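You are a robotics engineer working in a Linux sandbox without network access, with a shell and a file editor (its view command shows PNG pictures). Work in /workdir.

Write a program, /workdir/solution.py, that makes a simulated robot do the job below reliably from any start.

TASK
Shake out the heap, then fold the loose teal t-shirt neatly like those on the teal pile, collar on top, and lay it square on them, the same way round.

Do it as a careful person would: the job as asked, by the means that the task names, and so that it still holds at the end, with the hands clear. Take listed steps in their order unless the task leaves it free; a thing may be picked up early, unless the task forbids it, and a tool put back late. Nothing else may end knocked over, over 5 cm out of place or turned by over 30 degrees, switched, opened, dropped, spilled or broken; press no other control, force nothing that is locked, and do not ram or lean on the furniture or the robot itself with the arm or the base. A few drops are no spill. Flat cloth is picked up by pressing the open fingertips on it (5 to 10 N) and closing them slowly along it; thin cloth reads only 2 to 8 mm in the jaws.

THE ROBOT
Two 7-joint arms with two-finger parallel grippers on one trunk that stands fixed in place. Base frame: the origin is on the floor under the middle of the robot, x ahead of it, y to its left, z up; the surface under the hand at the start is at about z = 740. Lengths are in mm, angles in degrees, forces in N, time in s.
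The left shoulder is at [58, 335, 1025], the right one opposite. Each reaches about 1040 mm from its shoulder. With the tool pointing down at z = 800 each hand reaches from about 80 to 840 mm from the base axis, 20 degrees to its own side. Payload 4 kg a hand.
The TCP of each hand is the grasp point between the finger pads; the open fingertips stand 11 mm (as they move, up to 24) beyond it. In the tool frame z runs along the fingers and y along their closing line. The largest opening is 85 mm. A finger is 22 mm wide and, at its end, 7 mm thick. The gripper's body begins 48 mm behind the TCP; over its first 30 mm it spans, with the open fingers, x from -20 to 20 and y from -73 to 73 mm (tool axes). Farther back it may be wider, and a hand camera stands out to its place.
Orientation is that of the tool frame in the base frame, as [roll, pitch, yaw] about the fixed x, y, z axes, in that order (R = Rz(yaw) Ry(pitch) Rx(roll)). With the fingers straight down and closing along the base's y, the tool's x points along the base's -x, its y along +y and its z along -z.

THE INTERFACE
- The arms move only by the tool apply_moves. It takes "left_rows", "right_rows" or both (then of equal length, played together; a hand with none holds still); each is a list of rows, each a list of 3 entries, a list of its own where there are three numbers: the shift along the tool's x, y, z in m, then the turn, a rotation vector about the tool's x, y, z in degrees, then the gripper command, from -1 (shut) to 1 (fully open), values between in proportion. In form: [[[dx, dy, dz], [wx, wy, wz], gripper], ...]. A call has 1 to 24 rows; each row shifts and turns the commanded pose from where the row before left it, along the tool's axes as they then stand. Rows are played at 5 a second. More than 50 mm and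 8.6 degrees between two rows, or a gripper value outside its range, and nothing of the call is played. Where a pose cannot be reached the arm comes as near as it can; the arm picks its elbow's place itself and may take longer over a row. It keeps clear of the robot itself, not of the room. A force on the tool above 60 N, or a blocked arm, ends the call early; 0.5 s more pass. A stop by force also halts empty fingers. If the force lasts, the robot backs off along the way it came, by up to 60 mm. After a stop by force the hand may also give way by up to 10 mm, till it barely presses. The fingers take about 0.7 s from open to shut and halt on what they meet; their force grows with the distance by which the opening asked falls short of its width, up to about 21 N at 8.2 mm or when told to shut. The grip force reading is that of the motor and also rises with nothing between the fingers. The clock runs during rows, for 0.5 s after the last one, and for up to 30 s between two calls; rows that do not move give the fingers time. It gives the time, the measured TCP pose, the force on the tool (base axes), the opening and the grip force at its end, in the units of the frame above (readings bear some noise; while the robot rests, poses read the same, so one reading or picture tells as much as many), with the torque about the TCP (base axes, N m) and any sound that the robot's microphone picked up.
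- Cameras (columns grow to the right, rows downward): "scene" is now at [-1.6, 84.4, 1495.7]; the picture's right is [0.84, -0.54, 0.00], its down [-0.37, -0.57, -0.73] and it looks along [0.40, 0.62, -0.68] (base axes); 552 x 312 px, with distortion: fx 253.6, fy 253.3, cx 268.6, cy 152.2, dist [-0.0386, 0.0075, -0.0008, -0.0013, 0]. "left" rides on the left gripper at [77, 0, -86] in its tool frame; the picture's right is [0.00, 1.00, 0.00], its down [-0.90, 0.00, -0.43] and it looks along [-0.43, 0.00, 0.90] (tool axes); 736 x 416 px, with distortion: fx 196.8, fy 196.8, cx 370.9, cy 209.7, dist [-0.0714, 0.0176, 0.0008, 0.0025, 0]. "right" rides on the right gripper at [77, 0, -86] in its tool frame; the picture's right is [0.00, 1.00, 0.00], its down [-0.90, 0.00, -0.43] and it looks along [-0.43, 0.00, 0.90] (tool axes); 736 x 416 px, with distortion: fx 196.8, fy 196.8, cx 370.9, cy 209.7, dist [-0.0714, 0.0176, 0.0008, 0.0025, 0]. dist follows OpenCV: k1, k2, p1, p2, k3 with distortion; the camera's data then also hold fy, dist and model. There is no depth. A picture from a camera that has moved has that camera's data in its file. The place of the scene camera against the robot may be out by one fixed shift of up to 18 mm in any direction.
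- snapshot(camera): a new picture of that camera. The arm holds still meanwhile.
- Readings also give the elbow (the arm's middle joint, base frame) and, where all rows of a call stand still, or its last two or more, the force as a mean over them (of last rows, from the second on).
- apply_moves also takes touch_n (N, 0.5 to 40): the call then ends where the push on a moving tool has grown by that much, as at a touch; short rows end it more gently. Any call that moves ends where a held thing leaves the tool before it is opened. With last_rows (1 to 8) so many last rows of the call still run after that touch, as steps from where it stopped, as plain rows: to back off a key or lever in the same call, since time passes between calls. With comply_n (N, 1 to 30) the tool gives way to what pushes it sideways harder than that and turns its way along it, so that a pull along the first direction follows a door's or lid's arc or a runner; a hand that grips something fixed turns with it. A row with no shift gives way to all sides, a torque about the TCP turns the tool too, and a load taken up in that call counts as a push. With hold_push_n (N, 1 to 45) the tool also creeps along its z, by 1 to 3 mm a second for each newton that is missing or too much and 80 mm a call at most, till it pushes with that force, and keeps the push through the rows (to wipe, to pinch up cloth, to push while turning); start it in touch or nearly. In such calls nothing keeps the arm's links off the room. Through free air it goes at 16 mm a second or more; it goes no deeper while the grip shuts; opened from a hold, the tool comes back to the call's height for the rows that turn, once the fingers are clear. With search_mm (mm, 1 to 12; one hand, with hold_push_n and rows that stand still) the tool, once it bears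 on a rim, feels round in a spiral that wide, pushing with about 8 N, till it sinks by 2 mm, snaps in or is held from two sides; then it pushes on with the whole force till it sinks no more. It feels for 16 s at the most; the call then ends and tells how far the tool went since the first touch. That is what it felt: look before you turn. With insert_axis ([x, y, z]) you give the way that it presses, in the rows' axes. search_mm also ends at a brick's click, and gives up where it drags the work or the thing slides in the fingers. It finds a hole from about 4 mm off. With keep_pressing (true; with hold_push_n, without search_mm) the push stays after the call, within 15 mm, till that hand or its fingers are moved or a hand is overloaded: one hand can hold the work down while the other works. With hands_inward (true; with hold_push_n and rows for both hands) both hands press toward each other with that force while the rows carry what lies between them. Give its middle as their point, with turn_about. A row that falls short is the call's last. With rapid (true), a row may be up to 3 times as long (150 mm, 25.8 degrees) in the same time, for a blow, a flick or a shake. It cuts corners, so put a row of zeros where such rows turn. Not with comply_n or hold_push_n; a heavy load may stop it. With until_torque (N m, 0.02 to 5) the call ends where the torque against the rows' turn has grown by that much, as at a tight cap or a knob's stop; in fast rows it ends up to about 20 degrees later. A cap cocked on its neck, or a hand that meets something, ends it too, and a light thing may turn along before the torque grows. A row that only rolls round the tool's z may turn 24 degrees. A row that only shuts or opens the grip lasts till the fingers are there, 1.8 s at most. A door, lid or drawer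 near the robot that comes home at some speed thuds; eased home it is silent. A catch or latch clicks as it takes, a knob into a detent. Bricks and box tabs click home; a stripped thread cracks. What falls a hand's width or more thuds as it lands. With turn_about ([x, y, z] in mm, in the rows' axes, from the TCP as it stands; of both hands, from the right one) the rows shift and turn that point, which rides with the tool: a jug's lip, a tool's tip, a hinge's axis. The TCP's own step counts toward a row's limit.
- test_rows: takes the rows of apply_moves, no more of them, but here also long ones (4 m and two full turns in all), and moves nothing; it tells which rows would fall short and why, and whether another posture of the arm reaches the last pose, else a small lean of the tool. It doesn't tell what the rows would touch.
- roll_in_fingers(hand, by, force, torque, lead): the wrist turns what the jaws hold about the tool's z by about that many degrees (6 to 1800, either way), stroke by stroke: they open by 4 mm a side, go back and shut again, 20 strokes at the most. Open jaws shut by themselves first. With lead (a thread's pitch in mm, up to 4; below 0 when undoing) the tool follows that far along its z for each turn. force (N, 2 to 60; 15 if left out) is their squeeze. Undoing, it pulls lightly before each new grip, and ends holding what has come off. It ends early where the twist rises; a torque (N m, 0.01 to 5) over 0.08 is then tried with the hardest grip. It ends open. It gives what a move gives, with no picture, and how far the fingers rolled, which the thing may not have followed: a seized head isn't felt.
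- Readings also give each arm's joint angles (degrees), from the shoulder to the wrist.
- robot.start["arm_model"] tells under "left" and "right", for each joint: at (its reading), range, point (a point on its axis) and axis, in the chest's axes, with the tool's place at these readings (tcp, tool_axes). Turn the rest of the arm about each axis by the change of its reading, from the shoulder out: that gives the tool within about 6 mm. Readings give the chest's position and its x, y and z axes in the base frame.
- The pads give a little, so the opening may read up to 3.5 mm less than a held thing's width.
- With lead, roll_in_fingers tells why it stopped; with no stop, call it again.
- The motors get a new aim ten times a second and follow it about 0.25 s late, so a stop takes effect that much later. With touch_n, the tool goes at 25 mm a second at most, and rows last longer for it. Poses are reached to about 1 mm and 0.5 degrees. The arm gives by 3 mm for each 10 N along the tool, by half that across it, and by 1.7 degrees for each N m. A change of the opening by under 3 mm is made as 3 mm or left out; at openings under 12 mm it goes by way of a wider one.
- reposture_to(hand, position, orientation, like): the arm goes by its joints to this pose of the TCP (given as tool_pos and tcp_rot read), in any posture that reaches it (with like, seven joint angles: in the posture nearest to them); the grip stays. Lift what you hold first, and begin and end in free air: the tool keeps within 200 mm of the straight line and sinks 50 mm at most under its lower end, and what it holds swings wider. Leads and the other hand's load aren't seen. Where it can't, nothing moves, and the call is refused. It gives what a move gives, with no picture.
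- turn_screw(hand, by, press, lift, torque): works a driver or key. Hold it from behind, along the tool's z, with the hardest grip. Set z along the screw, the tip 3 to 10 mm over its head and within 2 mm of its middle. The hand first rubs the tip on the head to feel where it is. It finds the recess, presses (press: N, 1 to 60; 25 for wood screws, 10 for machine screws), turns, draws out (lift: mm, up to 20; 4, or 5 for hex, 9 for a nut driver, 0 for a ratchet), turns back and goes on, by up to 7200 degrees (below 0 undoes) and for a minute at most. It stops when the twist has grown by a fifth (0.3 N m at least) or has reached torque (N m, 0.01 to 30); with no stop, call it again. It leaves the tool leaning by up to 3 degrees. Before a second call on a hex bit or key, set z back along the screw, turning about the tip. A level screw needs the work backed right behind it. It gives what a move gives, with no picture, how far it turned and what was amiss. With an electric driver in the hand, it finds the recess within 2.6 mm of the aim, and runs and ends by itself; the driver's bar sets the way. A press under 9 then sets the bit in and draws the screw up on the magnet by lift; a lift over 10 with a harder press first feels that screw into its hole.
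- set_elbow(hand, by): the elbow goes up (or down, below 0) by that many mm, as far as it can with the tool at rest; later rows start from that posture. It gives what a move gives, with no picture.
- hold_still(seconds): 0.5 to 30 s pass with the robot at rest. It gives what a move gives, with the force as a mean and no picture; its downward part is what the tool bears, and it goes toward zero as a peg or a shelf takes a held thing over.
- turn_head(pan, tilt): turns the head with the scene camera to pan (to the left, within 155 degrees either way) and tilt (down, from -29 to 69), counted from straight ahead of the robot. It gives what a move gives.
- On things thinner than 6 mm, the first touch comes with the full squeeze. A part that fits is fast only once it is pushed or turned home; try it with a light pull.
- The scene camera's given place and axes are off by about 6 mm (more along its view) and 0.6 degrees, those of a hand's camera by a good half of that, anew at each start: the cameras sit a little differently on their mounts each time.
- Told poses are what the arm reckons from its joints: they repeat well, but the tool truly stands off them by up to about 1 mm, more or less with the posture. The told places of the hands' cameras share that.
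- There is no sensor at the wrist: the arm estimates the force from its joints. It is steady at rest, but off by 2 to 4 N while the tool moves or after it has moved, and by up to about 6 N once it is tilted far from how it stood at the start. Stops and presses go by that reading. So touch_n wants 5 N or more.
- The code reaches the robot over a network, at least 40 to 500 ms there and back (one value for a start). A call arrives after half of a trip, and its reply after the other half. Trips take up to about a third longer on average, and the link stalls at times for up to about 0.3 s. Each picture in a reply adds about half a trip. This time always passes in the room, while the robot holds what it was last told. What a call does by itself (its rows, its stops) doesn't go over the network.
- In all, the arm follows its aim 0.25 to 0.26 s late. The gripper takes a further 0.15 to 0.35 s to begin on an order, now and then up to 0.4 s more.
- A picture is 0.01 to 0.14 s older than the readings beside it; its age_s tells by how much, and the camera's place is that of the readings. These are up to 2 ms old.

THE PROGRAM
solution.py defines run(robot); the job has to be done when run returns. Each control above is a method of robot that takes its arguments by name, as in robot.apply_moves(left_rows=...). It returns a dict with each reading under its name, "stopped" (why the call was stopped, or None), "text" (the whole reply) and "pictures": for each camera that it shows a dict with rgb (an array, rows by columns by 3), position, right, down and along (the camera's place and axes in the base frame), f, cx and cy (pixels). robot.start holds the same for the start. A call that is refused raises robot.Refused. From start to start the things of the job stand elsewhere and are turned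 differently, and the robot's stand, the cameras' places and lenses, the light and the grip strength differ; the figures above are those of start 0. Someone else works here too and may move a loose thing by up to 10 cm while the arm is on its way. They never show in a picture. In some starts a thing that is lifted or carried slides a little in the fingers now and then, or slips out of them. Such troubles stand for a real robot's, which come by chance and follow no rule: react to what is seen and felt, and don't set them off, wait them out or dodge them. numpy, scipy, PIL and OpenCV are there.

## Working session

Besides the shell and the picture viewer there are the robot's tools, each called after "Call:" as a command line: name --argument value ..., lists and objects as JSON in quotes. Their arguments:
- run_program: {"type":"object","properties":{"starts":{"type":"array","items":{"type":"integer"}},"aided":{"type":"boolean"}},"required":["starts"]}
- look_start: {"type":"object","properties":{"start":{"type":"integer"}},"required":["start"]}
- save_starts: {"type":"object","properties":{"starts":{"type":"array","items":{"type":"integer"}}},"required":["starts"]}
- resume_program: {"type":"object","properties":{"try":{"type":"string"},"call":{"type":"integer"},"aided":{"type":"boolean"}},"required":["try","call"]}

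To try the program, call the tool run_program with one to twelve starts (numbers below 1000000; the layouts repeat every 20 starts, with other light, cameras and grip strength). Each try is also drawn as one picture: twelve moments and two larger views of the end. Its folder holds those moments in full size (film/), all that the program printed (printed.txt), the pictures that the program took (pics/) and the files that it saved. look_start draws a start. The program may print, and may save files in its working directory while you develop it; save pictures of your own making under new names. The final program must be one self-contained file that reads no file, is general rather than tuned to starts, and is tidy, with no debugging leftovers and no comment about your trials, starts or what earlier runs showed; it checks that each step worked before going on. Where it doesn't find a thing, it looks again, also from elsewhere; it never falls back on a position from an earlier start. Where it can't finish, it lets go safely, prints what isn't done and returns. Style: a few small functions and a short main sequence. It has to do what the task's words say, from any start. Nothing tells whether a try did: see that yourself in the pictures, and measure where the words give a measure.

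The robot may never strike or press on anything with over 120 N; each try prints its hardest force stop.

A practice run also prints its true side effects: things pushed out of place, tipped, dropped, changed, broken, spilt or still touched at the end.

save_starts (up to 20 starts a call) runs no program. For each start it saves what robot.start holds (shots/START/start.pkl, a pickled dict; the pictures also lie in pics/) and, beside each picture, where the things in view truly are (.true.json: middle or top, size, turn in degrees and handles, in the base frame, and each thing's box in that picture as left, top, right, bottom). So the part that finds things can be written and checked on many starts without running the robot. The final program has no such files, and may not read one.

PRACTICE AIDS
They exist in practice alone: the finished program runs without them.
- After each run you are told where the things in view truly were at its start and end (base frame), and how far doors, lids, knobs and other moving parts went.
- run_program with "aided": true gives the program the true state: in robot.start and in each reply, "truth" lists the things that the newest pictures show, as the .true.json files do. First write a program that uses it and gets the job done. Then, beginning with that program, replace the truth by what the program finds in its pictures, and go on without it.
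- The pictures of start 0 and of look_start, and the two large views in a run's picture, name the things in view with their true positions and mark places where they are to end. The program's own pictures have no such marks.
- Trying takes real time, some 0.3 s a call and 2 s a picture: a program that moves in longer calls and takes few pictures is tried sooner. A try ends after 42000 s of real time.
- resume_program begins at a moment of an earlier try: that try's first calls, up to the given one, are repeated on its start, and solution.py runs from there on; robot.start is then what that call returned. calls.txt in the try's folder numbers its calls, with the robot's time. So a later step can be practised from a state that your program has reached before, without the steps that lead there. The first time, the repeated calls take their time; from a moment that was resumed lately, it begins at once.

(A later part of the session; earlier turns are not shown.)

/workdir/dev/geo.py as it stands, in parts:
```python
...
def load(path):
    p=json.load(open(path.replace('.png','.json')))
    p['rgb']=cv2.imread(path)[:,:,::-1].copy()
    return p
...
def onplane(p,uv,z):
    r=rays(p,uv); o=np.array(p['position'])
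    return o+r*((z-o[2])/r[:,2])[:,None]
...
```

View /workdir/runs/003_start0/film.png

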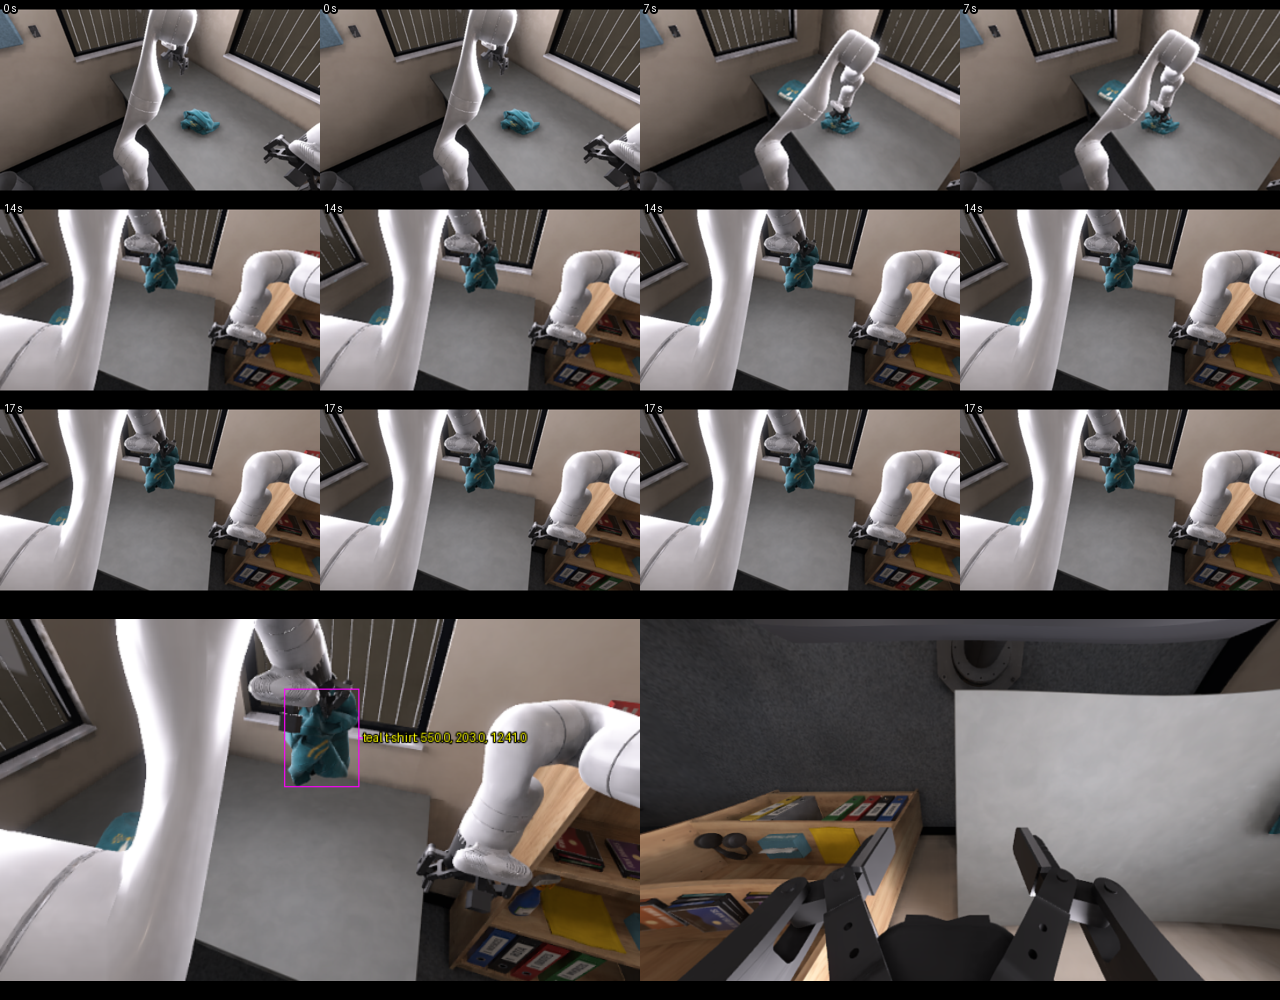

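View /workdir/dev/t.jpg

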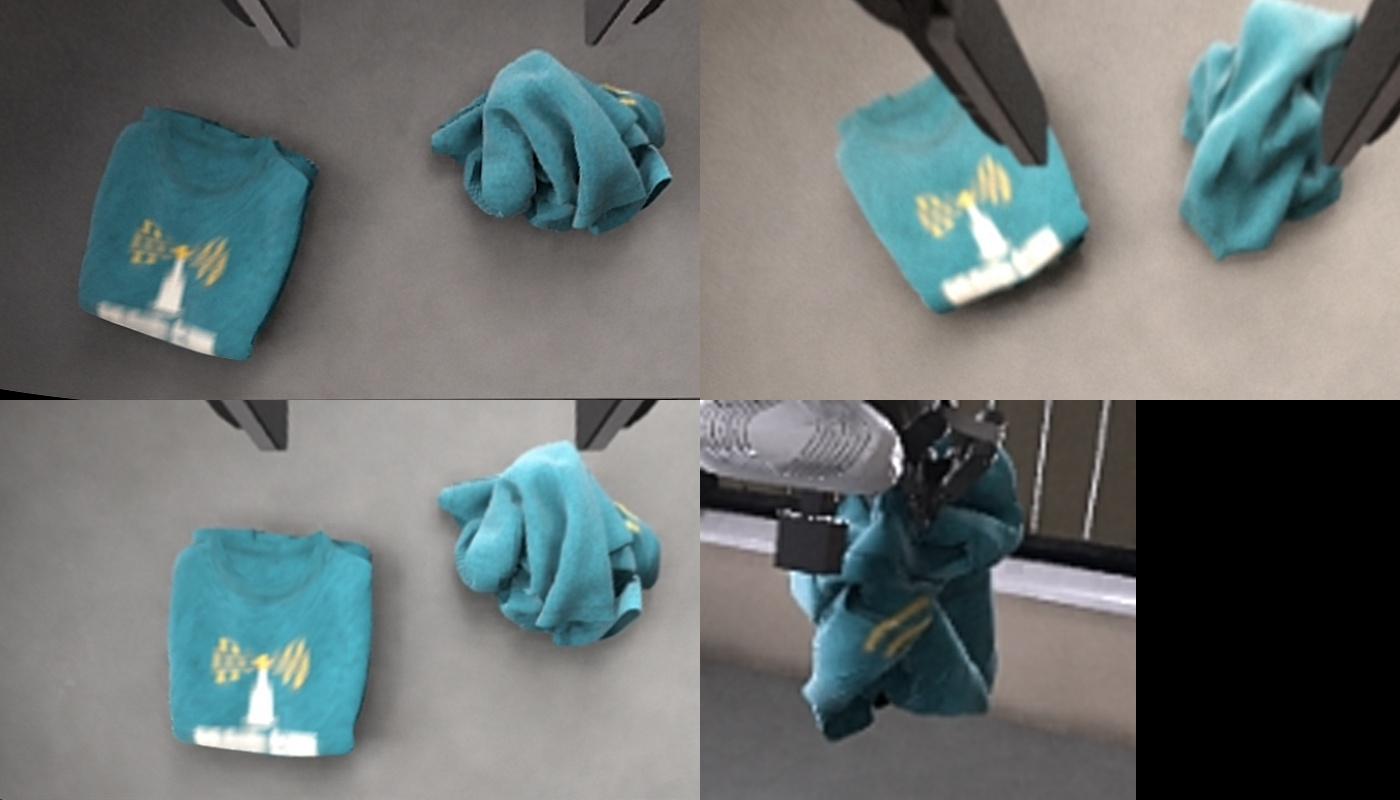

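```bash
cd /workdir/dev; cat > kin.py <<'E'
import numpy as np, pickle
from scipy.spatial.transform import Rotation as Rot
M=pickle.load(open('/workdir/shots/0/start.pkl','rb'))['arm_model']
CH=np.array([0,0,1024.8])
def rodr(a,t):
    K=np.array([[0,-a[2],a[1]],[a[2],0,-a[0]],[-a[1],a[0],0]]); return np.eye(3)+np.sin(t)*K+(1-np.cos(t))*K@K
class Arm:
    def __init__(s,h,q=None):
        m=M[h]; s.h=h; s.at=np.array(m['at']); s.rng=np.array(m['range']); s.pt=np.array(m['point'])+CH
        s.ax=np.array(m['axis']); s.ax/=np.linalg.norm(s.ax,axis=1)[:,None]
        s.tcp=np.array(m['tcp'])+CH; s.R0=Rot.from_matrix(np.array(m['tool_axes']).T).as_matrix()
        s.q=np.array(q if q is not None else s.at,float)
    def fk(s,q):
        R=np.eye(3); t=np.zeros(3); P=[];A=[]
        for i in range(7):
            P.append(R@s.pt[i]+t); A.append(R@s.ax[i])
            Ri=rodr(s.ax[i],np.radians(q[i]-s.at[i])); t=R@(s.pt[i]-Ri@s.pt[i])+t; R=R@Ri
        return R@s.tcp+t,R@s.R0,np.array(P),np.array(A)
    def ik(s,p,R,it=30):
        q=s.q.copy()
        for k in range(it):
            x,Q,P,A=s.fk(q)
            e=np.r_[(p-x)/300,Rot.from_matrix(R@Q.T).as_rotvec()]
            if np.abs(e).max()<1e-3 and k>1: break
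            J=np.vstack([np.cross(A,x-P).T/300,A.T])
            mid=s.rng.mean(1); half=(s.rng[:,1]-s.rng[:,0])/2; u=(q-mid)/half
            g=-0.15*u**7
            Je=np.cross(A[:3],P[3]-P[:3])[:,2]/400; g[:3]+=0.1*Je
            w=np.ones(7)
            for _ in range(3):
                Jw=J*w; Ji=Jw.T@np.linalg.inv(Jw@Jw.T+2e-3*np.eye(6))
                dq=Ji@e+((np.eye(7)-Ji@Jw)@(g*w) if k<2 else 0)
                bad=((q>=s.rng[:,1]-1e-6)&(dq>0))|((q<=s.rng[:,0]+1e-6)&(dq<0))
                if not bad.any(): break
                w[bad]=0
            dq*=min(1,0.3/np.abs(dq).max()) if np.abs(dq).max()>0 else 0
            q=np.clip(q+np.degrees(dq),s.rng[:,0],s.rng[:,1])
        s.q=q; x,Q,P,A=s.fk(q); s.P=P
        return x,Q
    def go(s,p,R,n=20):
        x,Q,_,_=s.fk(s.q); Q=Rot.from_matrix(Q); worst=0
        for f in np.arange(1,n+1)/n:
            t=x+(np.array(p)-x)*f; T=(Q*Rot.from_rotvec((Q.inv()*R).as_rotvec()*f)).as_matrix()
            y,Y=s.ik(t,T); worst=max(worst,np.linalg.norm(y-t))
        return round(worst,1), np.round(s.q).tolist(), np.round(s.P[3]).tolist(), np.round(s.P[5]).tolist()
DOWN = Rot.from_euler('xyz', [180, 0, 180], degrees=True)
def tool(yaw=0, lean=0, toward=0):
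    a = np.radians(toward)
    return Rot.from_rotvec(np.radians(lean) * np.array([np.sin(a), -np.cos(a), 0])) * Rot.from_euler('z', yaw, degrees=True) * DOWN
E
python3 -c "
from geo import *; from kin import *
p=load('../start0/pics/000_right.png'); print(onplane(p,[[303,197],[140,202],[318,247]],0))
p=load('../runs/003_start0/pics/010_right.png'); print(onplane(p,[[343,200]],0))
L=Arm('left');R=Arm('right')
for y in (-30,30): 
  print('L',y,Arm('left').go([467,609,1081],tool(y))); print('R',y,Arm('right').go([375,23,1092],tool(y)))
for a in [([500,500,1000],tool(-90)),([550,430,760],tool(-180)),([470,170,1420],tool(-200,30,-20)),([470,170,1500],tool(-200,50,-20)),([450,330,1150],tool(-180,20,0)),([800,330,1150],tool(-180,40,0)),([800,330,760],tool(-180,30,0)),([320,330,760],tool(-180,0,0))]: print('L',L.go(*a))
for a in [([400,0,1000],tool(90)),([450,0,1050],tool(180)),([450,0,1050],tool(270,60,90)),([450,150,1050],tool(270,60,90)),([450,150,800],tool(270,60,90)),([450,-20,1150],tool(180,20,0)),([800,-20,1150],tool(180,40,0)),([800,-20,760],tool(180,30,0)),([320,-20,760],tool(180,0,0))]: print('R',R.go(*a))
"
```

```text
[[  767.35233245  -416.57869784     0.        ]
 [  796.15819911 -1601.47416415     0.        ]
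 [ 1162.97977219  -364.65881249     0.        ]]
[[ 794.93713475 -274.89234815    0.        ]]
L -30 (np.float64(0.0), [-22.0, 26.0, 21.0, 68.0, -9.0, 88.0, -108.0], [228.0, 405.0, 1403.0], [467.0, 609.0, 1390.0])
R -30 (np.float64(0.0), [49.0, 22.0, 1.0, 70.0, -1.0, 88.0, 102.0], [168.0, -214.0, 1414.0], [375.0, 23.0, 1401.0])
L 30 (np.float64(0.0), [-8.0, 29.0, 47.0, 69.0, -21.0, 90.0, -159.0], [265.0, 368.0, 1390.0], [467.0, 609.0, 1390.0])
R 30 (np.float64(0.0), [35.0, 24.0, -21.0, 70.0, 8.0, 88.0, 155.0], [200.0, -238.0, 1411.0], [375.0, 23.0, 1401.0])
L (np.float64(0.0), [-17.0, 24.0, 6.0, 84.0, -3.0, 72.0, -66.0], [224.0, 386.0, 1408.0], [500.0, 500.0, 1310.0])
L (np.float64(0.0), [-19.0, 47.0, -12.0, 95.0, 14.0, 39.0, 0.0], [349.0, 436.0, 1311.0], [550.0, 430.0, 1070.0])
L (np.float64(0.2), [10.0, 16.0, -31.0, 21.0, 18.0, 115.0, -6.0], [169.0, 316.0, 1431.0], [325.0, 223.0, 1688.0])
L (np.float64(0.2), [1.0, 3.0, -26.0, 33.0, 6.0, 94.0, -3.0], [82.0, 335.0, 1445.0], [247.0, 251.0, 1699.0])
L (np.float64(0.0), [-13.0, -4.0, -12.0, 94.0, -1.0, 69.0, 2.0], [30.0, 328.0, 1445.0], [344.0, 330.0, 1441.0])
L (np.float64(0.0), [-5.0, 33.0, -9.0, 56.0, 8.0, 52.0, -4.0], [288.0, 354.0, 1378.0], [601.0, 330.0, 1387.0])
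L (np.float64(0.0), [-2.0, 58.0, -3.0, 75.0, 8.0, 16.0, -6.0], [418.0, 346.0, 1245.0], [645.0, 330.0, 1028.0])
L (np.float64(0.1), [-1.0, 32.0, -2.0, 141.0, 7.0, 7.0, -7.0], [283.0, 341.0, 1382.0], [320.0, 330.0, 1070.0])
R (np.float64(0.2), [6.0, 62.0, -102.0, 82.0, 63.0, 104.0, 175.0], [429.0, -302.0, 1225.0], [400.0, -0.0, 1309.0])
R (np.float64(229.9), [20.0, 69.0, -128.0, 133.0, 68.0, 117.0, 175.0], [431.0, -209.0, 1182.0], [133.0, -130.0, 1241.0])
R (np.float64(130.4), [74.0, 12.0, 18.0, 145.0, 175.0, 42.0, 175.0], [89.0, -246.0, 1436.0], [169.0, -147.0, 1149.0])
R (np.float64(92.7), [80.0, 20.0, 21.0, 122.0, 175.0, 24.0, 175.0], [91.0, -190.0, 1420.0], [210.0, -29.0, 1178.0])
R (np.float64(78.5), [76.0, 67.0, 19.0, 127.0, 175.0, 77.0, 175.0], [161.0, 44.0, 1190.0], [215.0, -53.0, 896.0])
R (np.float64(0.2), [94.0, 25.0, 76.0, 75.0, 163.0, -79.0, 157.0], [58.0, -144.0, 1402.0], [344.0, -20.0, 1441.0])
R (np.float64(0.1), [40.0, 53.0, 56.0, 24.0, 147.0, -74.0, 162.0], [324.0, -118.0, 1275.0], [601.0, -20.0, 1387.0])
R (np.float64(0.0), [41.0, 71.0, 35.0, 53.0, 152.0, -36.0, 164.0], [366.0, -76.0, 1162.0], [645.0, -20.0, 1028.0])
R (np.float64(0.0), [63.0, 40.0, 19.0, 115.0, 155.0, -29.0, 154.0], [188.0, -90.0, 1346.0], [320.0, -20.0, 1070.0])
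```

```bash
cd /workdir; cat > dev/rig.py <<'E'
import time, os, pickle, re
import numpy as np, cv2
from scipy.spatial.transform import Rotation as Rot

DOWN = Rot.from_euler('xyz', [180, 0, 180], degrees=True)
HANDS = ('left', 'right')
def P(xyz, yaw=-180, lean=0, toward=0):
    a = np.radians(toward)
    return np.array([*xyz, yaw, lean * np.sin(a), -lean * np.cos(a)], float)
def rot(p):
    return Rot.from_rotvec([p[4], p[5], 0], degrees=True) * Rot.from_euler('z', p[3], degrees=True) * DOWN
def tip(w):
    return 24 - 57.15 * (1 - np.sqrt(1 - ((w / 2 - 5) / 57.15) ** 2))

class Rig:
    def __init__(s, robot):
        s.robot = robot; s.last = robot.start
        s.w = {h: 85.0 if s.last[h + '_grip_width'] > 30 else 0.0 for h in HANDS}
        s.aim = {}
        for h in HANDS:
            p, R = s.pose(h); z = R.apply([0, 0, 1.]); ax = np.cross([0, 0, -1.], z); n = np.linalg.norm(ax)
            v = ax / max(n, 1e-9) * np.degrees(np.arctan2(n, -z[2]))
            yaw = (Rot.from_rotvec(-v, degrees=True) * R * DOWN.inv()).as_rotvec(degrees=True)[2]
            s.aim[h] = np.array([*p, (yaw + 340) % 360 - 340, v[0], v[1]])
        s.truth = None; s.pics = []
    def pose(s, h):
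        return np.array(s.last[h + '_tool_pos'], float), Rot.from_euler('xyz', s.last[h + '_tcp_rot'], degrees=True)
    def call(s, name, **kw):
        t = time.time()
        r = getattr(s.robot, name)(**kw)
        dt = ''
        if 'left_tool_pos' in r: dt = '%.1f' % (r['time'] - s.last['time']); s.last = r
        print(name, len(kw.get('left_rows', kw.get('right_rows', []))), 'real %.0f' % (time.time() - t), 'dt', dt, 't', r.get('time'), end=' ')
        if dt:
            for h in HANDS:
                if h + '_rows' in kw or name != 'apply_moves':
                    print(h[0].upper(), r[h + '_tool_pos'], 'err', np.round(np.array(r[h + '_tool_pos']) - s.aim[h][:3]).tolist(), 'F', r[h + '_wrist_force'], 'w', r[h + '_grip_width'], 'q', np.round(r[h + '_joint angles']).astype(int).tolist(), end=' ')
        print(r.get('stopped') or '', flush=True)
        return r
    def look(s, cam):
        r = s.call('snapshot', camera=cam)
        for t in r.get('truth') or []:
            if t['name'] == 'teal t-shirt': s.truth = t; print('   truth', t, flush=True)
        return r['pictures'][cam]
    def move(s, step=140, opts={}, **ways):
        """ways: hand -> list of (pose|None, opening|None[, rows]) legs"""
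        rapid = step > 50 and 'hold_push_n' not in opts
        step = step if rapid else min(step, 49); turn = 24 if rapid else 8.2
        rows = {h: [] for h in ways}; at = {h: s.pose(h) for h in ways}
        for legs in zip(*ways.values()):
            ends = {h: s.aim[h] if l[0] is None else l[0] for h, l in zip(ways, legs)}
            n = max([1] + [l[2] for l in legs if len(l) > 2])
            for h in ways:
                d = ends[h] - s.aim[h]
                n = max(n, int(np.ceil(np.linalg.norm(d[:3]) / step)), int(np.ceil(np.linalg.norm(d[3:]) / turn)))
            for h, l in zip(ways, legs):
                w = s.w[h] if l[1] is None else l[1]
                for f in np.arange(1, n + 1) / n:
                    q = s.aim[h] + (ends[h] - s.aim[h]) * f; Q = rot(q); p, R = at[h]
                    rows[h].append([(R.inv().apply(q[:3] - p) / 1000).tolist(), (R.inv() * Q).as_rotvec(degrees=True).tolist(), float((s.w[h] + (w - s.w[h]) * f) / 42.5 - 1)])
                    at[h] = q[:3], Q
                s.aim[h] = ends[h].copy(); s.w[h] = w
        n = len(next(iter(rows.values())))
        for i in range(0, n, 24):
            r = s.call('apply_moves', **{h + '_rows': v[i:i + 24] for h, v in rows.items()}, **opts, **({'rapid': True} if rapid else {}))
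            if r['stopped']: break
        for h in ways:
            p = s.pose(h)[0]
            if np.linalg.norm(p - s.aim[h][:3]) > 6 or opts: s.aim[h][:3] = p
        return r
def up(p, dz=0, dx=0, dy=0):
    q = p.copy(); q[:3] += [dx, dy, dz]; return q
E
cat > dev/exp1.py <<'E'
def run(robot):
    start = int(re.search(r'start(\d+)', os.getcwd()).group(1))
    with open('/workdir/dev/par.log', 'a') as f: f.write('%d %f\n' % (start, time.time()))
    first = float(open('/workdir/dev/par.log').readline().split()[1])
    if time.time() - first > 900:
        print('late', time.time() - first); return
    g = Rig(robot)
    t = [x for x in robot.start['truth'] if x['name'] == 'teal t-shirt'][0]
    C = np.array(t['own_corners']); mid = np.array(t['centre'])
    d = np.linalg.norm((C - mid)[:, :2], axis=1)
    k = int(np.argmax(d[:2])) if start % 4 else 2 + int(np.argmax(d[2:]))
    u = (C[k] - mid)[:2] / d[k]; az = np.degrees(np.arctan2(u[1], u[0]))
    radial = start % 2
    yaw = (az + (90 if radial else 0) + 270) % 180 - 270
    xy = C[k][:2] - u * (8 if radial else 12)
    print('corner', k, C[k], d, 'radial', radial, 'yaw', yaw)
    a = P([*xy, 740 + tip(45) + 4], yaw)
    g.move(left=[(up(a, 130), 45)], right=[(P([400, -120, 1050], -180, 30, 60), 85)])
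    g.call('turn_head', pan=15, tilt=36)
    g.look('left')
    g.move(40, left=[(a, 45)])
    g.move(40, {'hold_push_n': 7}, left=[(None, 45, 2), (None, 0, 5)])
    hang = P([470, 170, 1440], yaw, 35, -20)
    amp = [50, 90, 130][start % 3]
    shake = [(up(hang, -amp), None), (hang, None)] * 3
    g.move(left=[(up(g.aim['left'], 200), None, 3), (hang, None, 5), (None, None, 1)])
    g.look('scene')
    g.move(left=shake + [(up(hang, 0.1), None, 4)])
    g.look('scene')
    tcp = g.pose('left')[0]
    C = np.array(g.truth['own_corners']); d = np.linalg.norm(C - tcp, axis=1); print('dist', d)
    if g.last['left_grip_width'] < 0.3 and d.min() > 200: return
    k = int(np.argmin(d)); j = k ^ 1
    u = C[j] - tcp; az = np.degrees(np.arctan2(u[1], u[0]))
    turn = (-100 - az + 180) % 360 - 180
    hang[3] = np.clip(yaw + turn, -335, -25)
    g.move(left=[(hang, None), (up(hang, .1), None, 4)], right=[(P([430, -60, max(C[j][2], 860)], -90, 55, 80), 85), (None, None)])
    g.look('scene'); g.look('right')
    C = np.array(g.truth['own_corners']); width = np.linalg.norm(C[j] - C[k])
    b = P(C[j] + [0, 5, 15], -90, 55, 80)
    g.move(45, right=[(up(b, 40, -15, -90), 70), (b, 70), (up(b, .1), 0, 3), (up(b, .2), 0, 3)])
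    g.look('scene')
    w = min(width, 600) / 2 - 25
    L, R = P([470, 210 + w, 1340], -90, 30, 0), P([470, 210 - w, 1340], -270, 30, 0)
    g.move(70, left=[(L, None), (up(L, -amp), None), (L, None), (up(L, -amp), None), (L, None), (up(L, .1), None, 3)], right=[(R, None), (up(R, -amp), None), (R, None), (up(R, -amp), None), (R, None), (up(R, .1), None, 3)])
    g.look('scene')
    for i in range(2):
        L[1] += 10; R[1] -= 10
        g.move(40, left=[(L, None)], right=[(R, None)])
        if g.last['right_wrist_force'][1] - g.last['left_wrist_force'][1] > 8: break
    g.look('scene')
    def leg(x, z, lean):
        return (P([x, L[1], z], -90, lean, 0), None), (P([x, R[1], z], -270, lean, 0), None)
    legs = [leg(740, 1260, 55), leg(740, 1180, 55), leg(330, 790, 15), leg(310, 775, 15)]
    g.move(70, left=[l[0] for l in legs], right=[l[1] for l in legs])
    L, R = g.aim['left'], g.aim['right']
    g.move(100, left=[(up(L, .1), 60, 3), (up(L, 60, -20, 20), 60), (P([420, 330, 1230], -180, 10, 0), 85)], right=[(up(R, .1), 60, 3), (up(R, 60, -20, -20), 60), (P([400, -100, 1200], -180, 20, 70), 85)])
    g.look('left'); g.look('scene')
    g.call('hold_still', seconds=1)
    g.call('hold_still', seconds=1)
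    g.look('right')
E
cat dev/rig.py dev/exp1.py > solution.py; rm -f dev/par.log
cat > dev/fake.py <<'E'
import sys,os,pickle,numpy as np,importlib.util
sys.path.insert(0,'/workdir/dev')
from kin import *
class Refused(Exception): pass
class Fake:
    Refused=Refused
    def __init__(s,n):
        import json
        s.start=pickle.load(open(f'/workdir/shots/{n}/start.pkl','rb')); s.start['truth']=json.load(open(f'/workdir/shots/{n}/pics/000_scene.true.json'))['things']
        s.arm={h:Arm(h,s.start[h+'_joint angles']) for h in ('left','right')}; s.t=0; s.w={'left':85,'right':85}
    def read(s):
        r={'time':round(s.t,1),'stopped':None,'text':''}
        for h,a in s.arm.items():
            p,R,_,_=a.fk(a.q); r.update({h+'_tool_pos':p.round(1).tolist(),h+'_tcp_rot':Rot.from_matrix(R).as_euler('xyz',degrees=True),h+'_wrist_force':[0,0,0],h+'_grip_width':max(s.w[h],2),h+'_joint angles':a.q})
        return r
    def apply_moves(s,rapid=False,**kw):
        for h,a in s.arm.items():
            if h+'_rows' not in kw: continue
            p,R,_,_=a.fk(a.q); assert len(kw[h+'_rows'])<=24
            for d,w,g in kw[h+'_rows']:
                k=3 if rapid else 1
                assert np.linalg.norm(d)<=.05*k and np.linalg.norm(w)<=8.6*k and -1<=g<=1,(d,w,g)
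                p=p+R@d*1000; R=R@Rot.from_rotvec(w,degrees=True).as_matrix(); x,_=a.ik(p,R); s.w[h]=(g+1)*42.5
                if np.linalg.norm(x-p)>3: print('   SHORT',h,p.round(),np.linalg.norm(x-p).round(),a.q.round())
            n=len(kw[h+'_rows'])
        s.t+=n*.2+.7; return s.read()
    def turn_head(s,**k): s.t+=1.5; return s.read()
    def hold_still(s,seconds): s.t+=seconds+.7; return s.read()
    def snapshot(s,camera):
        s.t+=.3; p=s.read()['left_tool_pos']; p=np.array(p)
        return {'pictures':s.start['pictures'],'truth':[{'name':'teal t-shirt','own_corners':[p,p+[20,-30,-370],p+[0,0,-500],p+[0,0,-680]]}]}
if __name__=='__main__':
    n=int(sys.argv[1]); os.makedirs(f'/tmp/start{n}',exist_ok=True); os.chdir(f'/tmp/start{n}')
    sp=importlib.util.spec_from_file_location('s','/workdir/solution.py'); m=importlib.util.module_from_spec(sp); sp.loader.exec_module(m); m.run(Fake(n))
E
python3 dev/fake.py 1 | grep -v truth | cut -c1-260; for i in 0 2 3 4 5 6 7 8 9 10 11; do python3 dev/fake.py $i 2>&1 | grep -E 'SHORT|Error'; done; rm dev/par.log
```

```text
corner 0 [500. 509. 742.] [ 80.62257748  30.46309242  85.80209788 104.78549518] radial 1 yaw -150.25511870305775
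apply_moves 8 real 0 dt 2.3 t 2.3 L [504.1, 501.5, 895.3] err [0.0, -1.0, 0.0] F [0, 0, 0] w 45.0 q [-22, 31, -2, 94, 1, 55, -9] R [400.2, -120.1, 1050.4] err [0.0, -0.0, 0.0] F [0, 0, 0] w 85.0 q [43, -3, 26, 116, -26, 47, -2] 
turn_head 0 real 0 dt 1.5 t 3.8 L [504.1, 501.5, 895.3] err [0.0, -1.0, 0.0] F [0, 0, 0] w 45.0 q [-22, 31, -2, 94, 1, 55, -9] R [400.2, -120.1, 1050.4] err [0.0, -0.0, 0.0] F [0, 0, 0] w 85.0 q [43, -3, 26, 116, -26, 47, -2] 
snapshot 0 real 0 dt  t None 
apply_moves 4 real 0 dt 1.8 t 5.6 L [503.9, 502.1, 765.3] err [-0.0, 0.0, 0.0] F [0, 0, 0] w 45.0 q [-22, 44, -1, 100, 1, 36, -9] 
apply_moves 7 real 0 dt 2.1 t 7.7 L [504.0, 502.0, 765.3] err [0.0, -0.0, 0.0] F [0, 0, 0] w 2 q [-22, 44, -1, 100, 1, 36, -9] 
apply_moves 9 real 0 dt 2.5 t 10.2 L [470.0, 170.0, 1439.8] err [0.0, 0.0, -0.0] F [0, 0, 0] w 2 q [12, 12, -20, 24, 11, 109, -54] 
snapshot 0 real 0 dt  t None 
apply_moves 10 real 0 dt 3.0 t 13.2 L [469.9, 170.1, 1440.0] err [-0.0, 0.0, -0.0] F [0, 0, 0] w 2 q [8, 12, -31, 24, 16, 110, -55] 
snapshot 0 real 0 dt  t None 
dist [  0.         371.75260591 500.         680.        ]
apply_moves 8 real 0 dt 2.6 t 15.8 L [470.0, 170.0, 1439.9] err [0.0, 0.0, -0.0] F [0, 0, 0] w 2 q [7, 13, -32, 24, 17, 110, -12] R [429.9, -60.0, 1070.0] err [-0.0, 0.0, 0.0] F [0, 0, 0] w 85.0 q [31, 11, 32, 118, -70, 67, 130] 
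snapshot 0 real 0 dt  t None 
snapshot 0 real 0 dt  t None 
apply_moves 13 real 0 dt 3.9 t 19.7 R [490.0, 145.0, 1085.1] err [0.0, 0.0, -0.0] F [0, 0, 0] w 2 q [44, 24, 20, 95, -75, 50, 108] 
snapshot 0 real 0 dt  t None 
   SHORT right [ 470.   49. 1340.] 4.0 [  60.   35.   48.    7.  -15.  117. -125.]
   SHORT right [ 470.   49. 1340.] 4.0 [  59.   35.   42.    7.  -10.  117. -125.]
   SHORT right [ 470.   49. 1340.] 4.0 [  59.   35.   39.    7.   -7.  117. -126.]
   SHORT right [ 470.   49. 1340.] 4.0 [  59.   35.   37.    6.   -5.  117. -126.]
   SHORT right [ 470.   49. 1340.] 4.0 [  59.   35.   36.    6.   -4.  117. -126.]
   SHORT right [ 470.   49. 1340.] 4.0 [  59.   35.   35.    6.   -4.  117. -126.]
apply_moves 19 real 0 dt 4.8 t 24.5 L [470.0, 370.8, 1340.1] err [0.0, -0.0, 0.0] F [0, 0, 0] w 2 q [-24, -1, -14, 60, -5, 92, -82] R [468.9, 47.4, 1337.2] err [-1.0, -2.0, -3.0] F [0, 0, 0] w 2 q [59, 35, 35, 6, -4, 117, -126] 
snapshot 0 real 0 dt  t None 
apply_moves 1 real 0 dt 1.2 t 25.7 L [470.0, 380.9, 1339.9] err [0.0, 0.0, -0.0] F [0, 0, 0] w 2 q [-25, -1, -13, 60, -6, 92, -80] R [469.7, 38.6, 1339.2] err [-0.0, -1.0, -1.0] F [0, 0, 0] w 2 q [58, 34, 35, 7, -4, 117, -125] 
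apply_moves 1 real 0 dt 0.9 t 26.6 L [470.0, 390.9, 1340.0] err [0.0, 0.0, 0.0] F [0, 0, 0] w 2 q [-26, -1, -12, 59, -7, 92, -78] R [470.0, 29.1, 1339.9] err [0.0, -0.0, -0.0] F [0, 0, 0] w 2 q [60, 32, 36, 14, -2, 114, -124] 
snapshot 0 real 0 dt  t None 
   SHORT left [330. 391. 790.] 16.0 [-28.  26. -12. 145. -25.  -2. -47.]
   SHORT left [310. 391. 775.] 23.0 [-68.  68. -86. 145. -89. -66.  11.]
apply_moves 17 real 0 dt 4.4 t 31.0 L [331.3, 398.5, 781.0] err [21.0, 8.0, 6.0] F [0, 0, 0] w 2 q [-68, 68, -86, 145, -89, -66, 11] R [310.0, 29.1, 775.0] err [0.0, -0.0, 0.0] F [0, 0, 0] w 2 q [84, 40, 28, 117, -13, 20, -141] 
   SHORT left [331. 399. 781.] 12.0 [-68.  68. -86. 145. -87. -67.  11.]
   SHORT left [331. 399. 781.] 12.0 [-68.  68. -86. 145. -87. -67.  11.]
   SHORT left [331. 399. 781.] 12.0 [-68.  68. -86. 145. -87. -67.  11.]
   SHORT left [311. 419. 841.] 5.0 [ -84.   46.  -88.  145. -103.  -46.   29.]
apply_moves 9 real 0 dt 2.5 t 33.5 L [420.0, 330.0, 1230.0] err [0.0, 0.0, 0.0] F [0, 0, 0] w 85.0 q [-57, 32, -114, 72, -139, -111, 140] R [400.0, -100.0, 1200.0] err [0.0, 0.0, 0.0] F [0, 0, 0] w 85.0 q [64, 2, 43, 80, -17, 85, -21] 
snapshot 0 real 0 dt  t None 
snapshot 0 real 0 dt  t None 
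hold_still 0 real 0 dt 2.3 t 35.8 L [420.0, 330.0, 1230.0] err [0.0, 0.0, 0.0] F [0, 0, 0] w 85.0 q [-57, 32, -114, 72, -139, -111, 140] R [400.0, -100.0, 1200.0] err [0.0, 0.0, 0.0] F [0, 0, 0] w 85.0 q [64, 2, 43, 80, -17, 85, -21] 
hold_still 0 real 0 dt 1.7 t 37.5 L [420.0, 330.0, 1230.0] err [0.0, 0.0, 0.0] F [0, 0, 0] w 85.0 q [-57, 32, -114, 72, -139, -111, 140] R [400.0, -100.0, 1200.0] err [0.0, 0.0, 0.0] F [0, 0, 0] w 85.0 q [64, 2, 43, 80, -17, 85, -21] 
snapshot 0 real 0 dt  t None 
   SHORT right [ 470.   49. 1340.] 4.0 [  60.   35.   47.    7.  -14.  117. -125.]
   SHORT right [ 470.   49. 1340.] 4.0 [  59.   35.   42.    7.   -9.  117. -125.]
   SHORT right [ 470.   49. 1340.] 4.0 [  59.   35.   39.    7.   -7.  117. -126.]
   SHORT right [ 470.   49. 1340.] 4.0 [  59.   35.   37.    6.   -5.  117. -126.]
   SHORT right [ 470.   49. 1340.] 4.0 [  59.   35.   36.    6.   -4.  117. -126.]
   SHORT right [ 470.   49. 1340.] 4.0 [  59.   35.   35.    6.   -4.  117. -126.]
   SHORT left [330. 391. 790.] 16.0 [-28.  26. -13. 145. -26.  -2. -46.]
   SHORT left [310. 391. 775.] 23.0 [-68.  69. -86. 145. -89. -66.  11.]
   SHORT left [331. 399. 781.] 12.0 [-68.  68. -86. 145. -87. -67.  11.]
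   SHORT left [331. 399. 781.] 12.0 [-68.  68. -86. 145. -87. -67.  11.]
   SHORT left [331. 399. 781.] 12.0 [-68.  68. -86. 145. -87. -67.  11.]
   SHORT left [311. 419. 841.] 5.0 [ -84.   46.  -88.  145. -103.  -46.   29.]
   SHORT right [ 470.   49. 1340.] 4.0 [  60.   35.   48.    7.  -15.  117. -125.]
   SHORT right [ 470.   49. 1340.] 10.0 [  55.   38.  -14.    2.   42.  117. -127.]
   SHORT right [ 470.   49. 1340.] 10.0 [  55.   38.  -14.    2.   42.  117. -127.]
   SHORT right [ 470.   49. 1340.] 4.0 [  56.   35.    7.    6.   22.  117. -128.]
   SHORT right [ 470.   49. 1340.] 4.0 [  57.   35.   17.    6.   12.  117. -127.]
   SHORT right [ 470.   49. 1340.] 4.0 [  58.   35.   24.    6.    6.  117. -127.]
   SHORT left [330. 391. 790.] 16.0 [-27.  25. -11. 145.  10.  -1. -83.]
   SHORT left [310. 391. 775.] 27.0 [-30.  28. -12. 145.  -7.  -2. -63.]
   SHORT left [334. 400. 782.] 11.0 [-67.  59. -78. 145. -85. -54.  10.]
   SHORT left [334. 400. 782.] 11.0 [-68.  68. -86. 145. -86. -66.  11.]
   SHORT left [334. 400. 782.] 11.0 [-68.  68. -86. 145. -86. -66.  11.]
   SHORT left [314. 420. 842.] 4.0 [ -84.   48.  -90.  145. -102.  -48.   28.]
   SHORT right [ 470.   49. 1340.] 4.0 [  60.   35.   48.    7.  -15.  117. -125.]
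   SHORT right [ 470.   49. 1340.] 4.0 [  59.   35.   42.    7.  -10.  117. -125.]
   SHORT right [ 470.   49. 1340.] 4.0 [  59.   35.   39.    7.   -7.  117. -126.]
   SHORT right [ 470.   49. 1340.] 4.0 [  59.   35.   37.    6.   -5.  117. -126.]
   SHORT right [ 470.   49. 1340.] 4.0 [  59.   35.   36.    6.   -4.  117. -126.]
   SHORT right [ 470.   49. 1340.] 4.0 [  59.   35.   35.    6.   -4.  117. -126.]
   SHORT left [330. 391. 790.] 16.0 [-29.  26. -13. 145. -32.  -2. -40.]
   SHORT left [310. 391. 775.] 23.0 [-68.  69. -86. 145. -89. -67.  11.]
   SHORT left [331. 398. 781.] 12.0 [-68.  68. -86. 145. -87. -67.  11.]
   SHORT left [331. 398. 781.] 12.0 [-68.  68. -86. 145. -87. -67.  11.]
   SHORT left [331. 398. 781.] 12.0 [-68.  68. -86. 145. -87. -67.  11.]
   SHORT left [311. 418. 841.] 5.0 [ -84.   46.  -88.  145. -103.  -46.   29.]
   SHORT right [ 470.   49. 1340.] 4.0 [  60.   35.   48.    7.  -16.  117. -125.]
   SHORT right [ 470.   49. 1340.] 3.0 [  60.   35.   42.    7.  -10.  117. -125.]
   SHORT right [ 470.   49. 1340.] 3.0 [  59.   35.   39.    7.   -7.  117. -126.]
   SHORT right [ 470.   49. 1340.] 4.0 [  59.   35.   37.    6.   -5.  117. -126.]
   SHORT right [ 470.   49. 1340.] 4.0 [  59.   35.   36.    6.   -4.  117. -126.]
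   SHORT right [ 470.   49. 1340.] 4.0 [  59.   35.   35.    6.   -4.  117. -126.]
   SHORT left [330. 391. 790.] 13.0 [-67.  63. -85. 145. -89. -62.  10.]
   SHORT left [310. 391. 775.] 23.0 [-68.  69. -86. 145. -89. -67.  11.]
   SHORT left [331. 398. 781.] 12.0 [-68.  68. -86. 145. -87. -67.  11.]
   SHORT left [331. 398. 781.] 12.0 [-68.  68. -86. 145. -87. -67.  11.]
   SHORT left [331. 398. 781.] 12.0 [-68.  68. -86. 145. -87. -67.  11.]
   SHORT left [311. 418. 841.] 5.0 [ -84.   46.  -88.  145. -103.  -46.   29.]
   SHORT right [ 470.   49. 1340.] 4.0 [  60.   35.   47.    7.  -15.  117. -125.]
   SHORT right [ 470.   49. 1340.] 10.0 [  55.   38.  -14.    2.   42.  117. -127.]
   SHORT right [ 470.   49. 1340.] 10.0 [  55.   38.  -14.    2.   42.  117. -127.]
   SHORT right [ 470.   49. 1340.] 4.0 [  56.   35.    7.    6.   22.  117. -128.]
   SHORT right [ 470.   49. 1340.] 4.0 [  57.   35.   17.    6.   12.  117. -127.]
   SHORT right [ 470.   49. 1340.] 4.0 [  58.   35.   24.    6.    6.  117. -127.]
   SHORT left [330. 391. 790.] 13.0 [-67.  63. -85. 145. -89. -62.  10.]
   SHORT left [310. 391. 775.] 23.0 [-68.  69. -86. 145. -89. -67.  11.]
   SHORT left [331. 399. 781.] 12.0 [-68.  68. -86. 145. -87. -67.  11.]
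   SHORT left [331. 399. 781.] 12.0 [-68.  68. -86. 145. -87. -67.  11.]
   SHORT left [331. 399. 781.] 12.0 [-68.  68. -86. 145. -87. -67.  11.]
   SHORT left [311. 419. 841.] 5.0 [ -84.   46.  -88.  145. -103.  -46.   29.]
   SHORT right [ 470.   49. 1340.] 4.0 [  60.   35.   48.    7.  -15.  117. -125.]
   SHORT right [ 470.   49. 1340.] 4.0 [  59.   35.   42.    7.  -10.  117. -125.]
   SHORT right [ 470.   49. 1340.] 4.0 [  59.   35.   39.    7.   -7.  117. -126.]
   SHORT right [ 470.   49. 1340.] 4.0 [  59.   35.   37.    6.   -5.  117. -126.]
   SHORT right [ 470.   49. 1340.] 4.0 [  59.   35.   36.    6.   -4.  117. -126.]
   SHORT right [ 470.   49. 1340.] 4.0 [  59.   35.   35.    6.   -4.  117. -126.]
   SHORT left [330. 391. 790.] 13.0 [-66.  57. -79. 145. -88. -54.  10.]
   SHORT left [310. 391. 775.] 23.0 [-68.  69. -86. 145. -89. -67.  11.]
   SHORT left [331. 399. 781.] 12.0 [-68.  68. -86. 145. -87. -67.  11.]
   SHORT left [331. 399. 781.] 12.0 [-68.  68. -86. 145. -87. -67.  11.]
   SHORT left [331. 399. 781.] 12.0 [-68.  68. -86. 145. -87. -67.  11.]
   SHORT left [311. 419. 841.] 5.0 [ -84.   46.  -88.  145. -103.  -46.   29.]
   SHORT right [ 470.   49. 1340.] 4.0 [  60.   35.   48.    7.  -15.  117. -125.]
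   SHORT right [ 470.   49. 1340.] 4.0 [  59.   35.   42.    7.  -10.  117. -125.]
   SHORT right [ 470.   49. 1340.] 4.0 [  59.   35.   39.    7.   -7.  117. -126.]
   SHORT right [ 470.   49. 1340.] 4.0 [  59.   35.   37.    6.   -5.  117. -126.]
   SHORT right [ 470.   49. 1340.] 4.0 [  59.   35.   36.    6.   -4.  117. -126.]
   SHORT right [ 470.   49. 1340.] 4.0 [  59.   35.   35.    6.   -4.  117. -126.]
   SHORT left [330. 391. 790.] 16.0 [-27.  25. -11. 145.  -2.  -1. -71.]
   SHORT left [310. 391. 775.] 27.0 [-32.  29. -14. 145. -36.  -3. -34.]
   SHORT left [335. 400. 781.] 10.0 [-68.  67. -85. 145. -86. -65.  10.]
   SHORT left [335. 400. 781.] 10.0 [-68.  68. -86. 145. -86. -67.  10.]
   SHORT left [335. 400. 781.] 10.0 [-68.  69. -86. 145. -86. -67.  10.]
   SHORT left [315. 420. 841.] 4.0 [ -83.   48.  -90.  145. -102.  -49.   28.]
   SHORT right [ 470.   49. 1340.] 4.0 [  60.   35.   48.    7.  -16.  117. -125.]
   SHORT right [ 470.   49. 1340.] 10.0 [  55.   38.  -14.    2.   42.  117. -127.]
   SHORT right [ 470.   49. 1340.] 10.0 [  55.   38.  -14.    2.   42.  117. -127.]
   SHORT right [ 470.   49. 1340.] 4.0 [  56.   35.    7.    6.   22.  117. -128.]
   SHORT right [ 470.   49. 1340.] 4.0 [  57.   35.   17.    6.   12.  117. -127.]
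   SHORT right [ 470.   49. 1340.] 4.0 [  58.   35.   24.    6.    6.  117. -127.]
   SHORT left [330. 391. 790.] 13.0 [-67.  64. -86. 145. -89. -63.  10.]
   SHORT left [310. 391. 775.] 23.0 [-68.  69. -86. 145. -89. -67.  11.]
   SHORT left [331. 398. 781.] 12.0 [-68.  68. -86. 145. -87. -67.  11.]
   SHORT left [331. 398. 781.] 12.0 [-68.  68. -86. 145. -87. -67.  11.]
   SHORT left [331. 398. 781.] 12.0 [-68.  68. -86. 145. -87. -67.  11.]
   SHORT left [311. 418. 841.] 5.0 [ -84.   46.  -88.  145. -103.  -46.   29.]
   SHORT right [ 470.   49. 1340.] 4.0 [  60.   35.   48.    7.  -15.  117. -125.]
   SHORT right [ 470.   49. 1340.] 4.0 [  60.   35.   42.    7.  -10.  117. -125.]
   SHORT right [ 470.   49. 1340.] 4.0 [  59.   35.   39.    7.   -7.  117. -126.]
   SHORT right [ 470.   49. 1340.] 4.0 [  59.   35.   37.    6.   -5.  117. -126.]
   SHORT right [ 470.   49. 1340.] 4.0 [  59.   35.   36.    6.   -4.  117. -126.]
   SHORT right [ 470.   49. 1340.] 4.0 [  59.   35.   35.    6.   -4.  117. -126.]
   SHORT left [330. 391. 790.] 13.0 [-67.  61. -83. 145. -89. -60.  10.]
   SHORT left [310. 391. 775.] 23.0 [-68.  69. -86. 145. -89. -67.  11.]
   SHORT left [331. 398. 781.] 12.0 [-68.  68. -86. 145. -87. -67.  11.]
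   SHORT left [331. 398. 781.] 12.0 [-68.  68. -86. 145. -87. -67.  11.]
   SHORT left [331. 398. 781.] 12.0 [-68.  68. -86. 145. -87. -67.  11.]
   SHORT left [311. 418. 841.] 5.0 [ -84.   46.  -88.  145. -103.  -46.   29.]
   SHORT right [ 470.   49. 1340.] 4.0 [  60.   35.   48.    7.  -15.  117. -125.]
   SHORT right [ 470.   49. 1340.] 4.0 [  59.   35.   42.    7.  -10.  117. -125.]
   SHORT right [ 470.   49. 1340.] 4.0 [  59.   35.   39.    7.   -7.  117. -126.]
   SHORT right [ 470.   49. 1340.] 4.0 [  59.   35.   37.    6.   -5.  117. -126.]
   SHORT right [ 470.   49. 1340.] 4.0 [  59.   35.   36.    6.   -4.  117. -126.]
   SHORT right [ 470.   49. 1340.] 4.0 [  59.   35.   35.    6.   -4.  117. -126.]
   SHORT left [330. 391. 790.] 13.0 [-67.  59. -81. 145. -88. -57.  10.]
   SHORT left [310. 391. 775.] 23.0 [-68.  69. -86. 145. -89. -67.  11.]
   SHORT left [331. 398. 781.] 12.0 [-68.  68. -86. 145. -87. -67.  11.]
   SHORT left [331. 398. 781.] 12.0 [-68.  68. -86. 145. -87. -67.  11.]
   SHORT left [331. 398. 781.] 12.0 [-68.  68. -86. 145. -87. -67.  11.]
   SHORT left [311. 418. 841.] 5.0 [ -84.   46.  -88.  145. -103.  -46.   29.]
   SHORT right [ 470.   49. 1340.] 4.0 [  60.   35.   48.    7.  -15.  117. -125.]
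   SHORT right [ 470.   49. 1340.] 10.0 [  55.   38.  -14.    2.   42.  117. -127.]
   SHORT right [ 470.   49. 1340.] 10.0 [  55.   38.  -14.    2.   42.  117. -127.]
   SHORT right [ 470.   49. 1340.] 4.0 [  56.   35.    6.    6.   22.  117. -128.]
   SHORT right [ 470.   49. 1340.] 4.0 [  57.   35.   17.    6.   12.  117. -127.]
   SHORT right [ 470.   49. 1340.] 4.0 [  58.   35.   24.    6.    7.  117. -127.]
   SHORT left [330. 391. 790.] 16.0 [-26.  25. -10. 145.  18.  -1. -91.]
   SHORT left [310. 391. 775.] 27.0 [-29.  28. -11. 145.   2.  -2. -72.]
   SHORT left [334. 400. 782.] 11.0 [-64.  48. -66. 145. -82. -40.   9.]
   SHORT left [334. 400. 782.] 11.0 [-68.  68. -86. 145. -86. -66.  11.]
   SHORT left [334. 400. 782.] 11.0 [-68.  68. -86. 145. -87. -66.  11.]
   SHORT left [314. 420. 842.] 4.0 [ -84.   47.  -90.  145. -103.  -48.   28.]
```

```bash
cd /workdir; sed -i 's/leg(330, 790, 15), leg(310, 775, 15)/leg(345, 790, 0), leg(325, 775, 0)/; s/1340\], -90, 30, 0)/1340], -90, 42, 0)/; s/1340\], -270, 30, 0)/1340], -270, 42, 0)/' dev/exp1.py; cat dev/rig.py dev/exp1.py > solution.py; echo "    print('.' * 3000)" >> solution.py; sed -i '$d' solution.py; python3 dev/fake.py 1 | grep -c SHORT; rm -f dev/par.log
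```

```text
0
```

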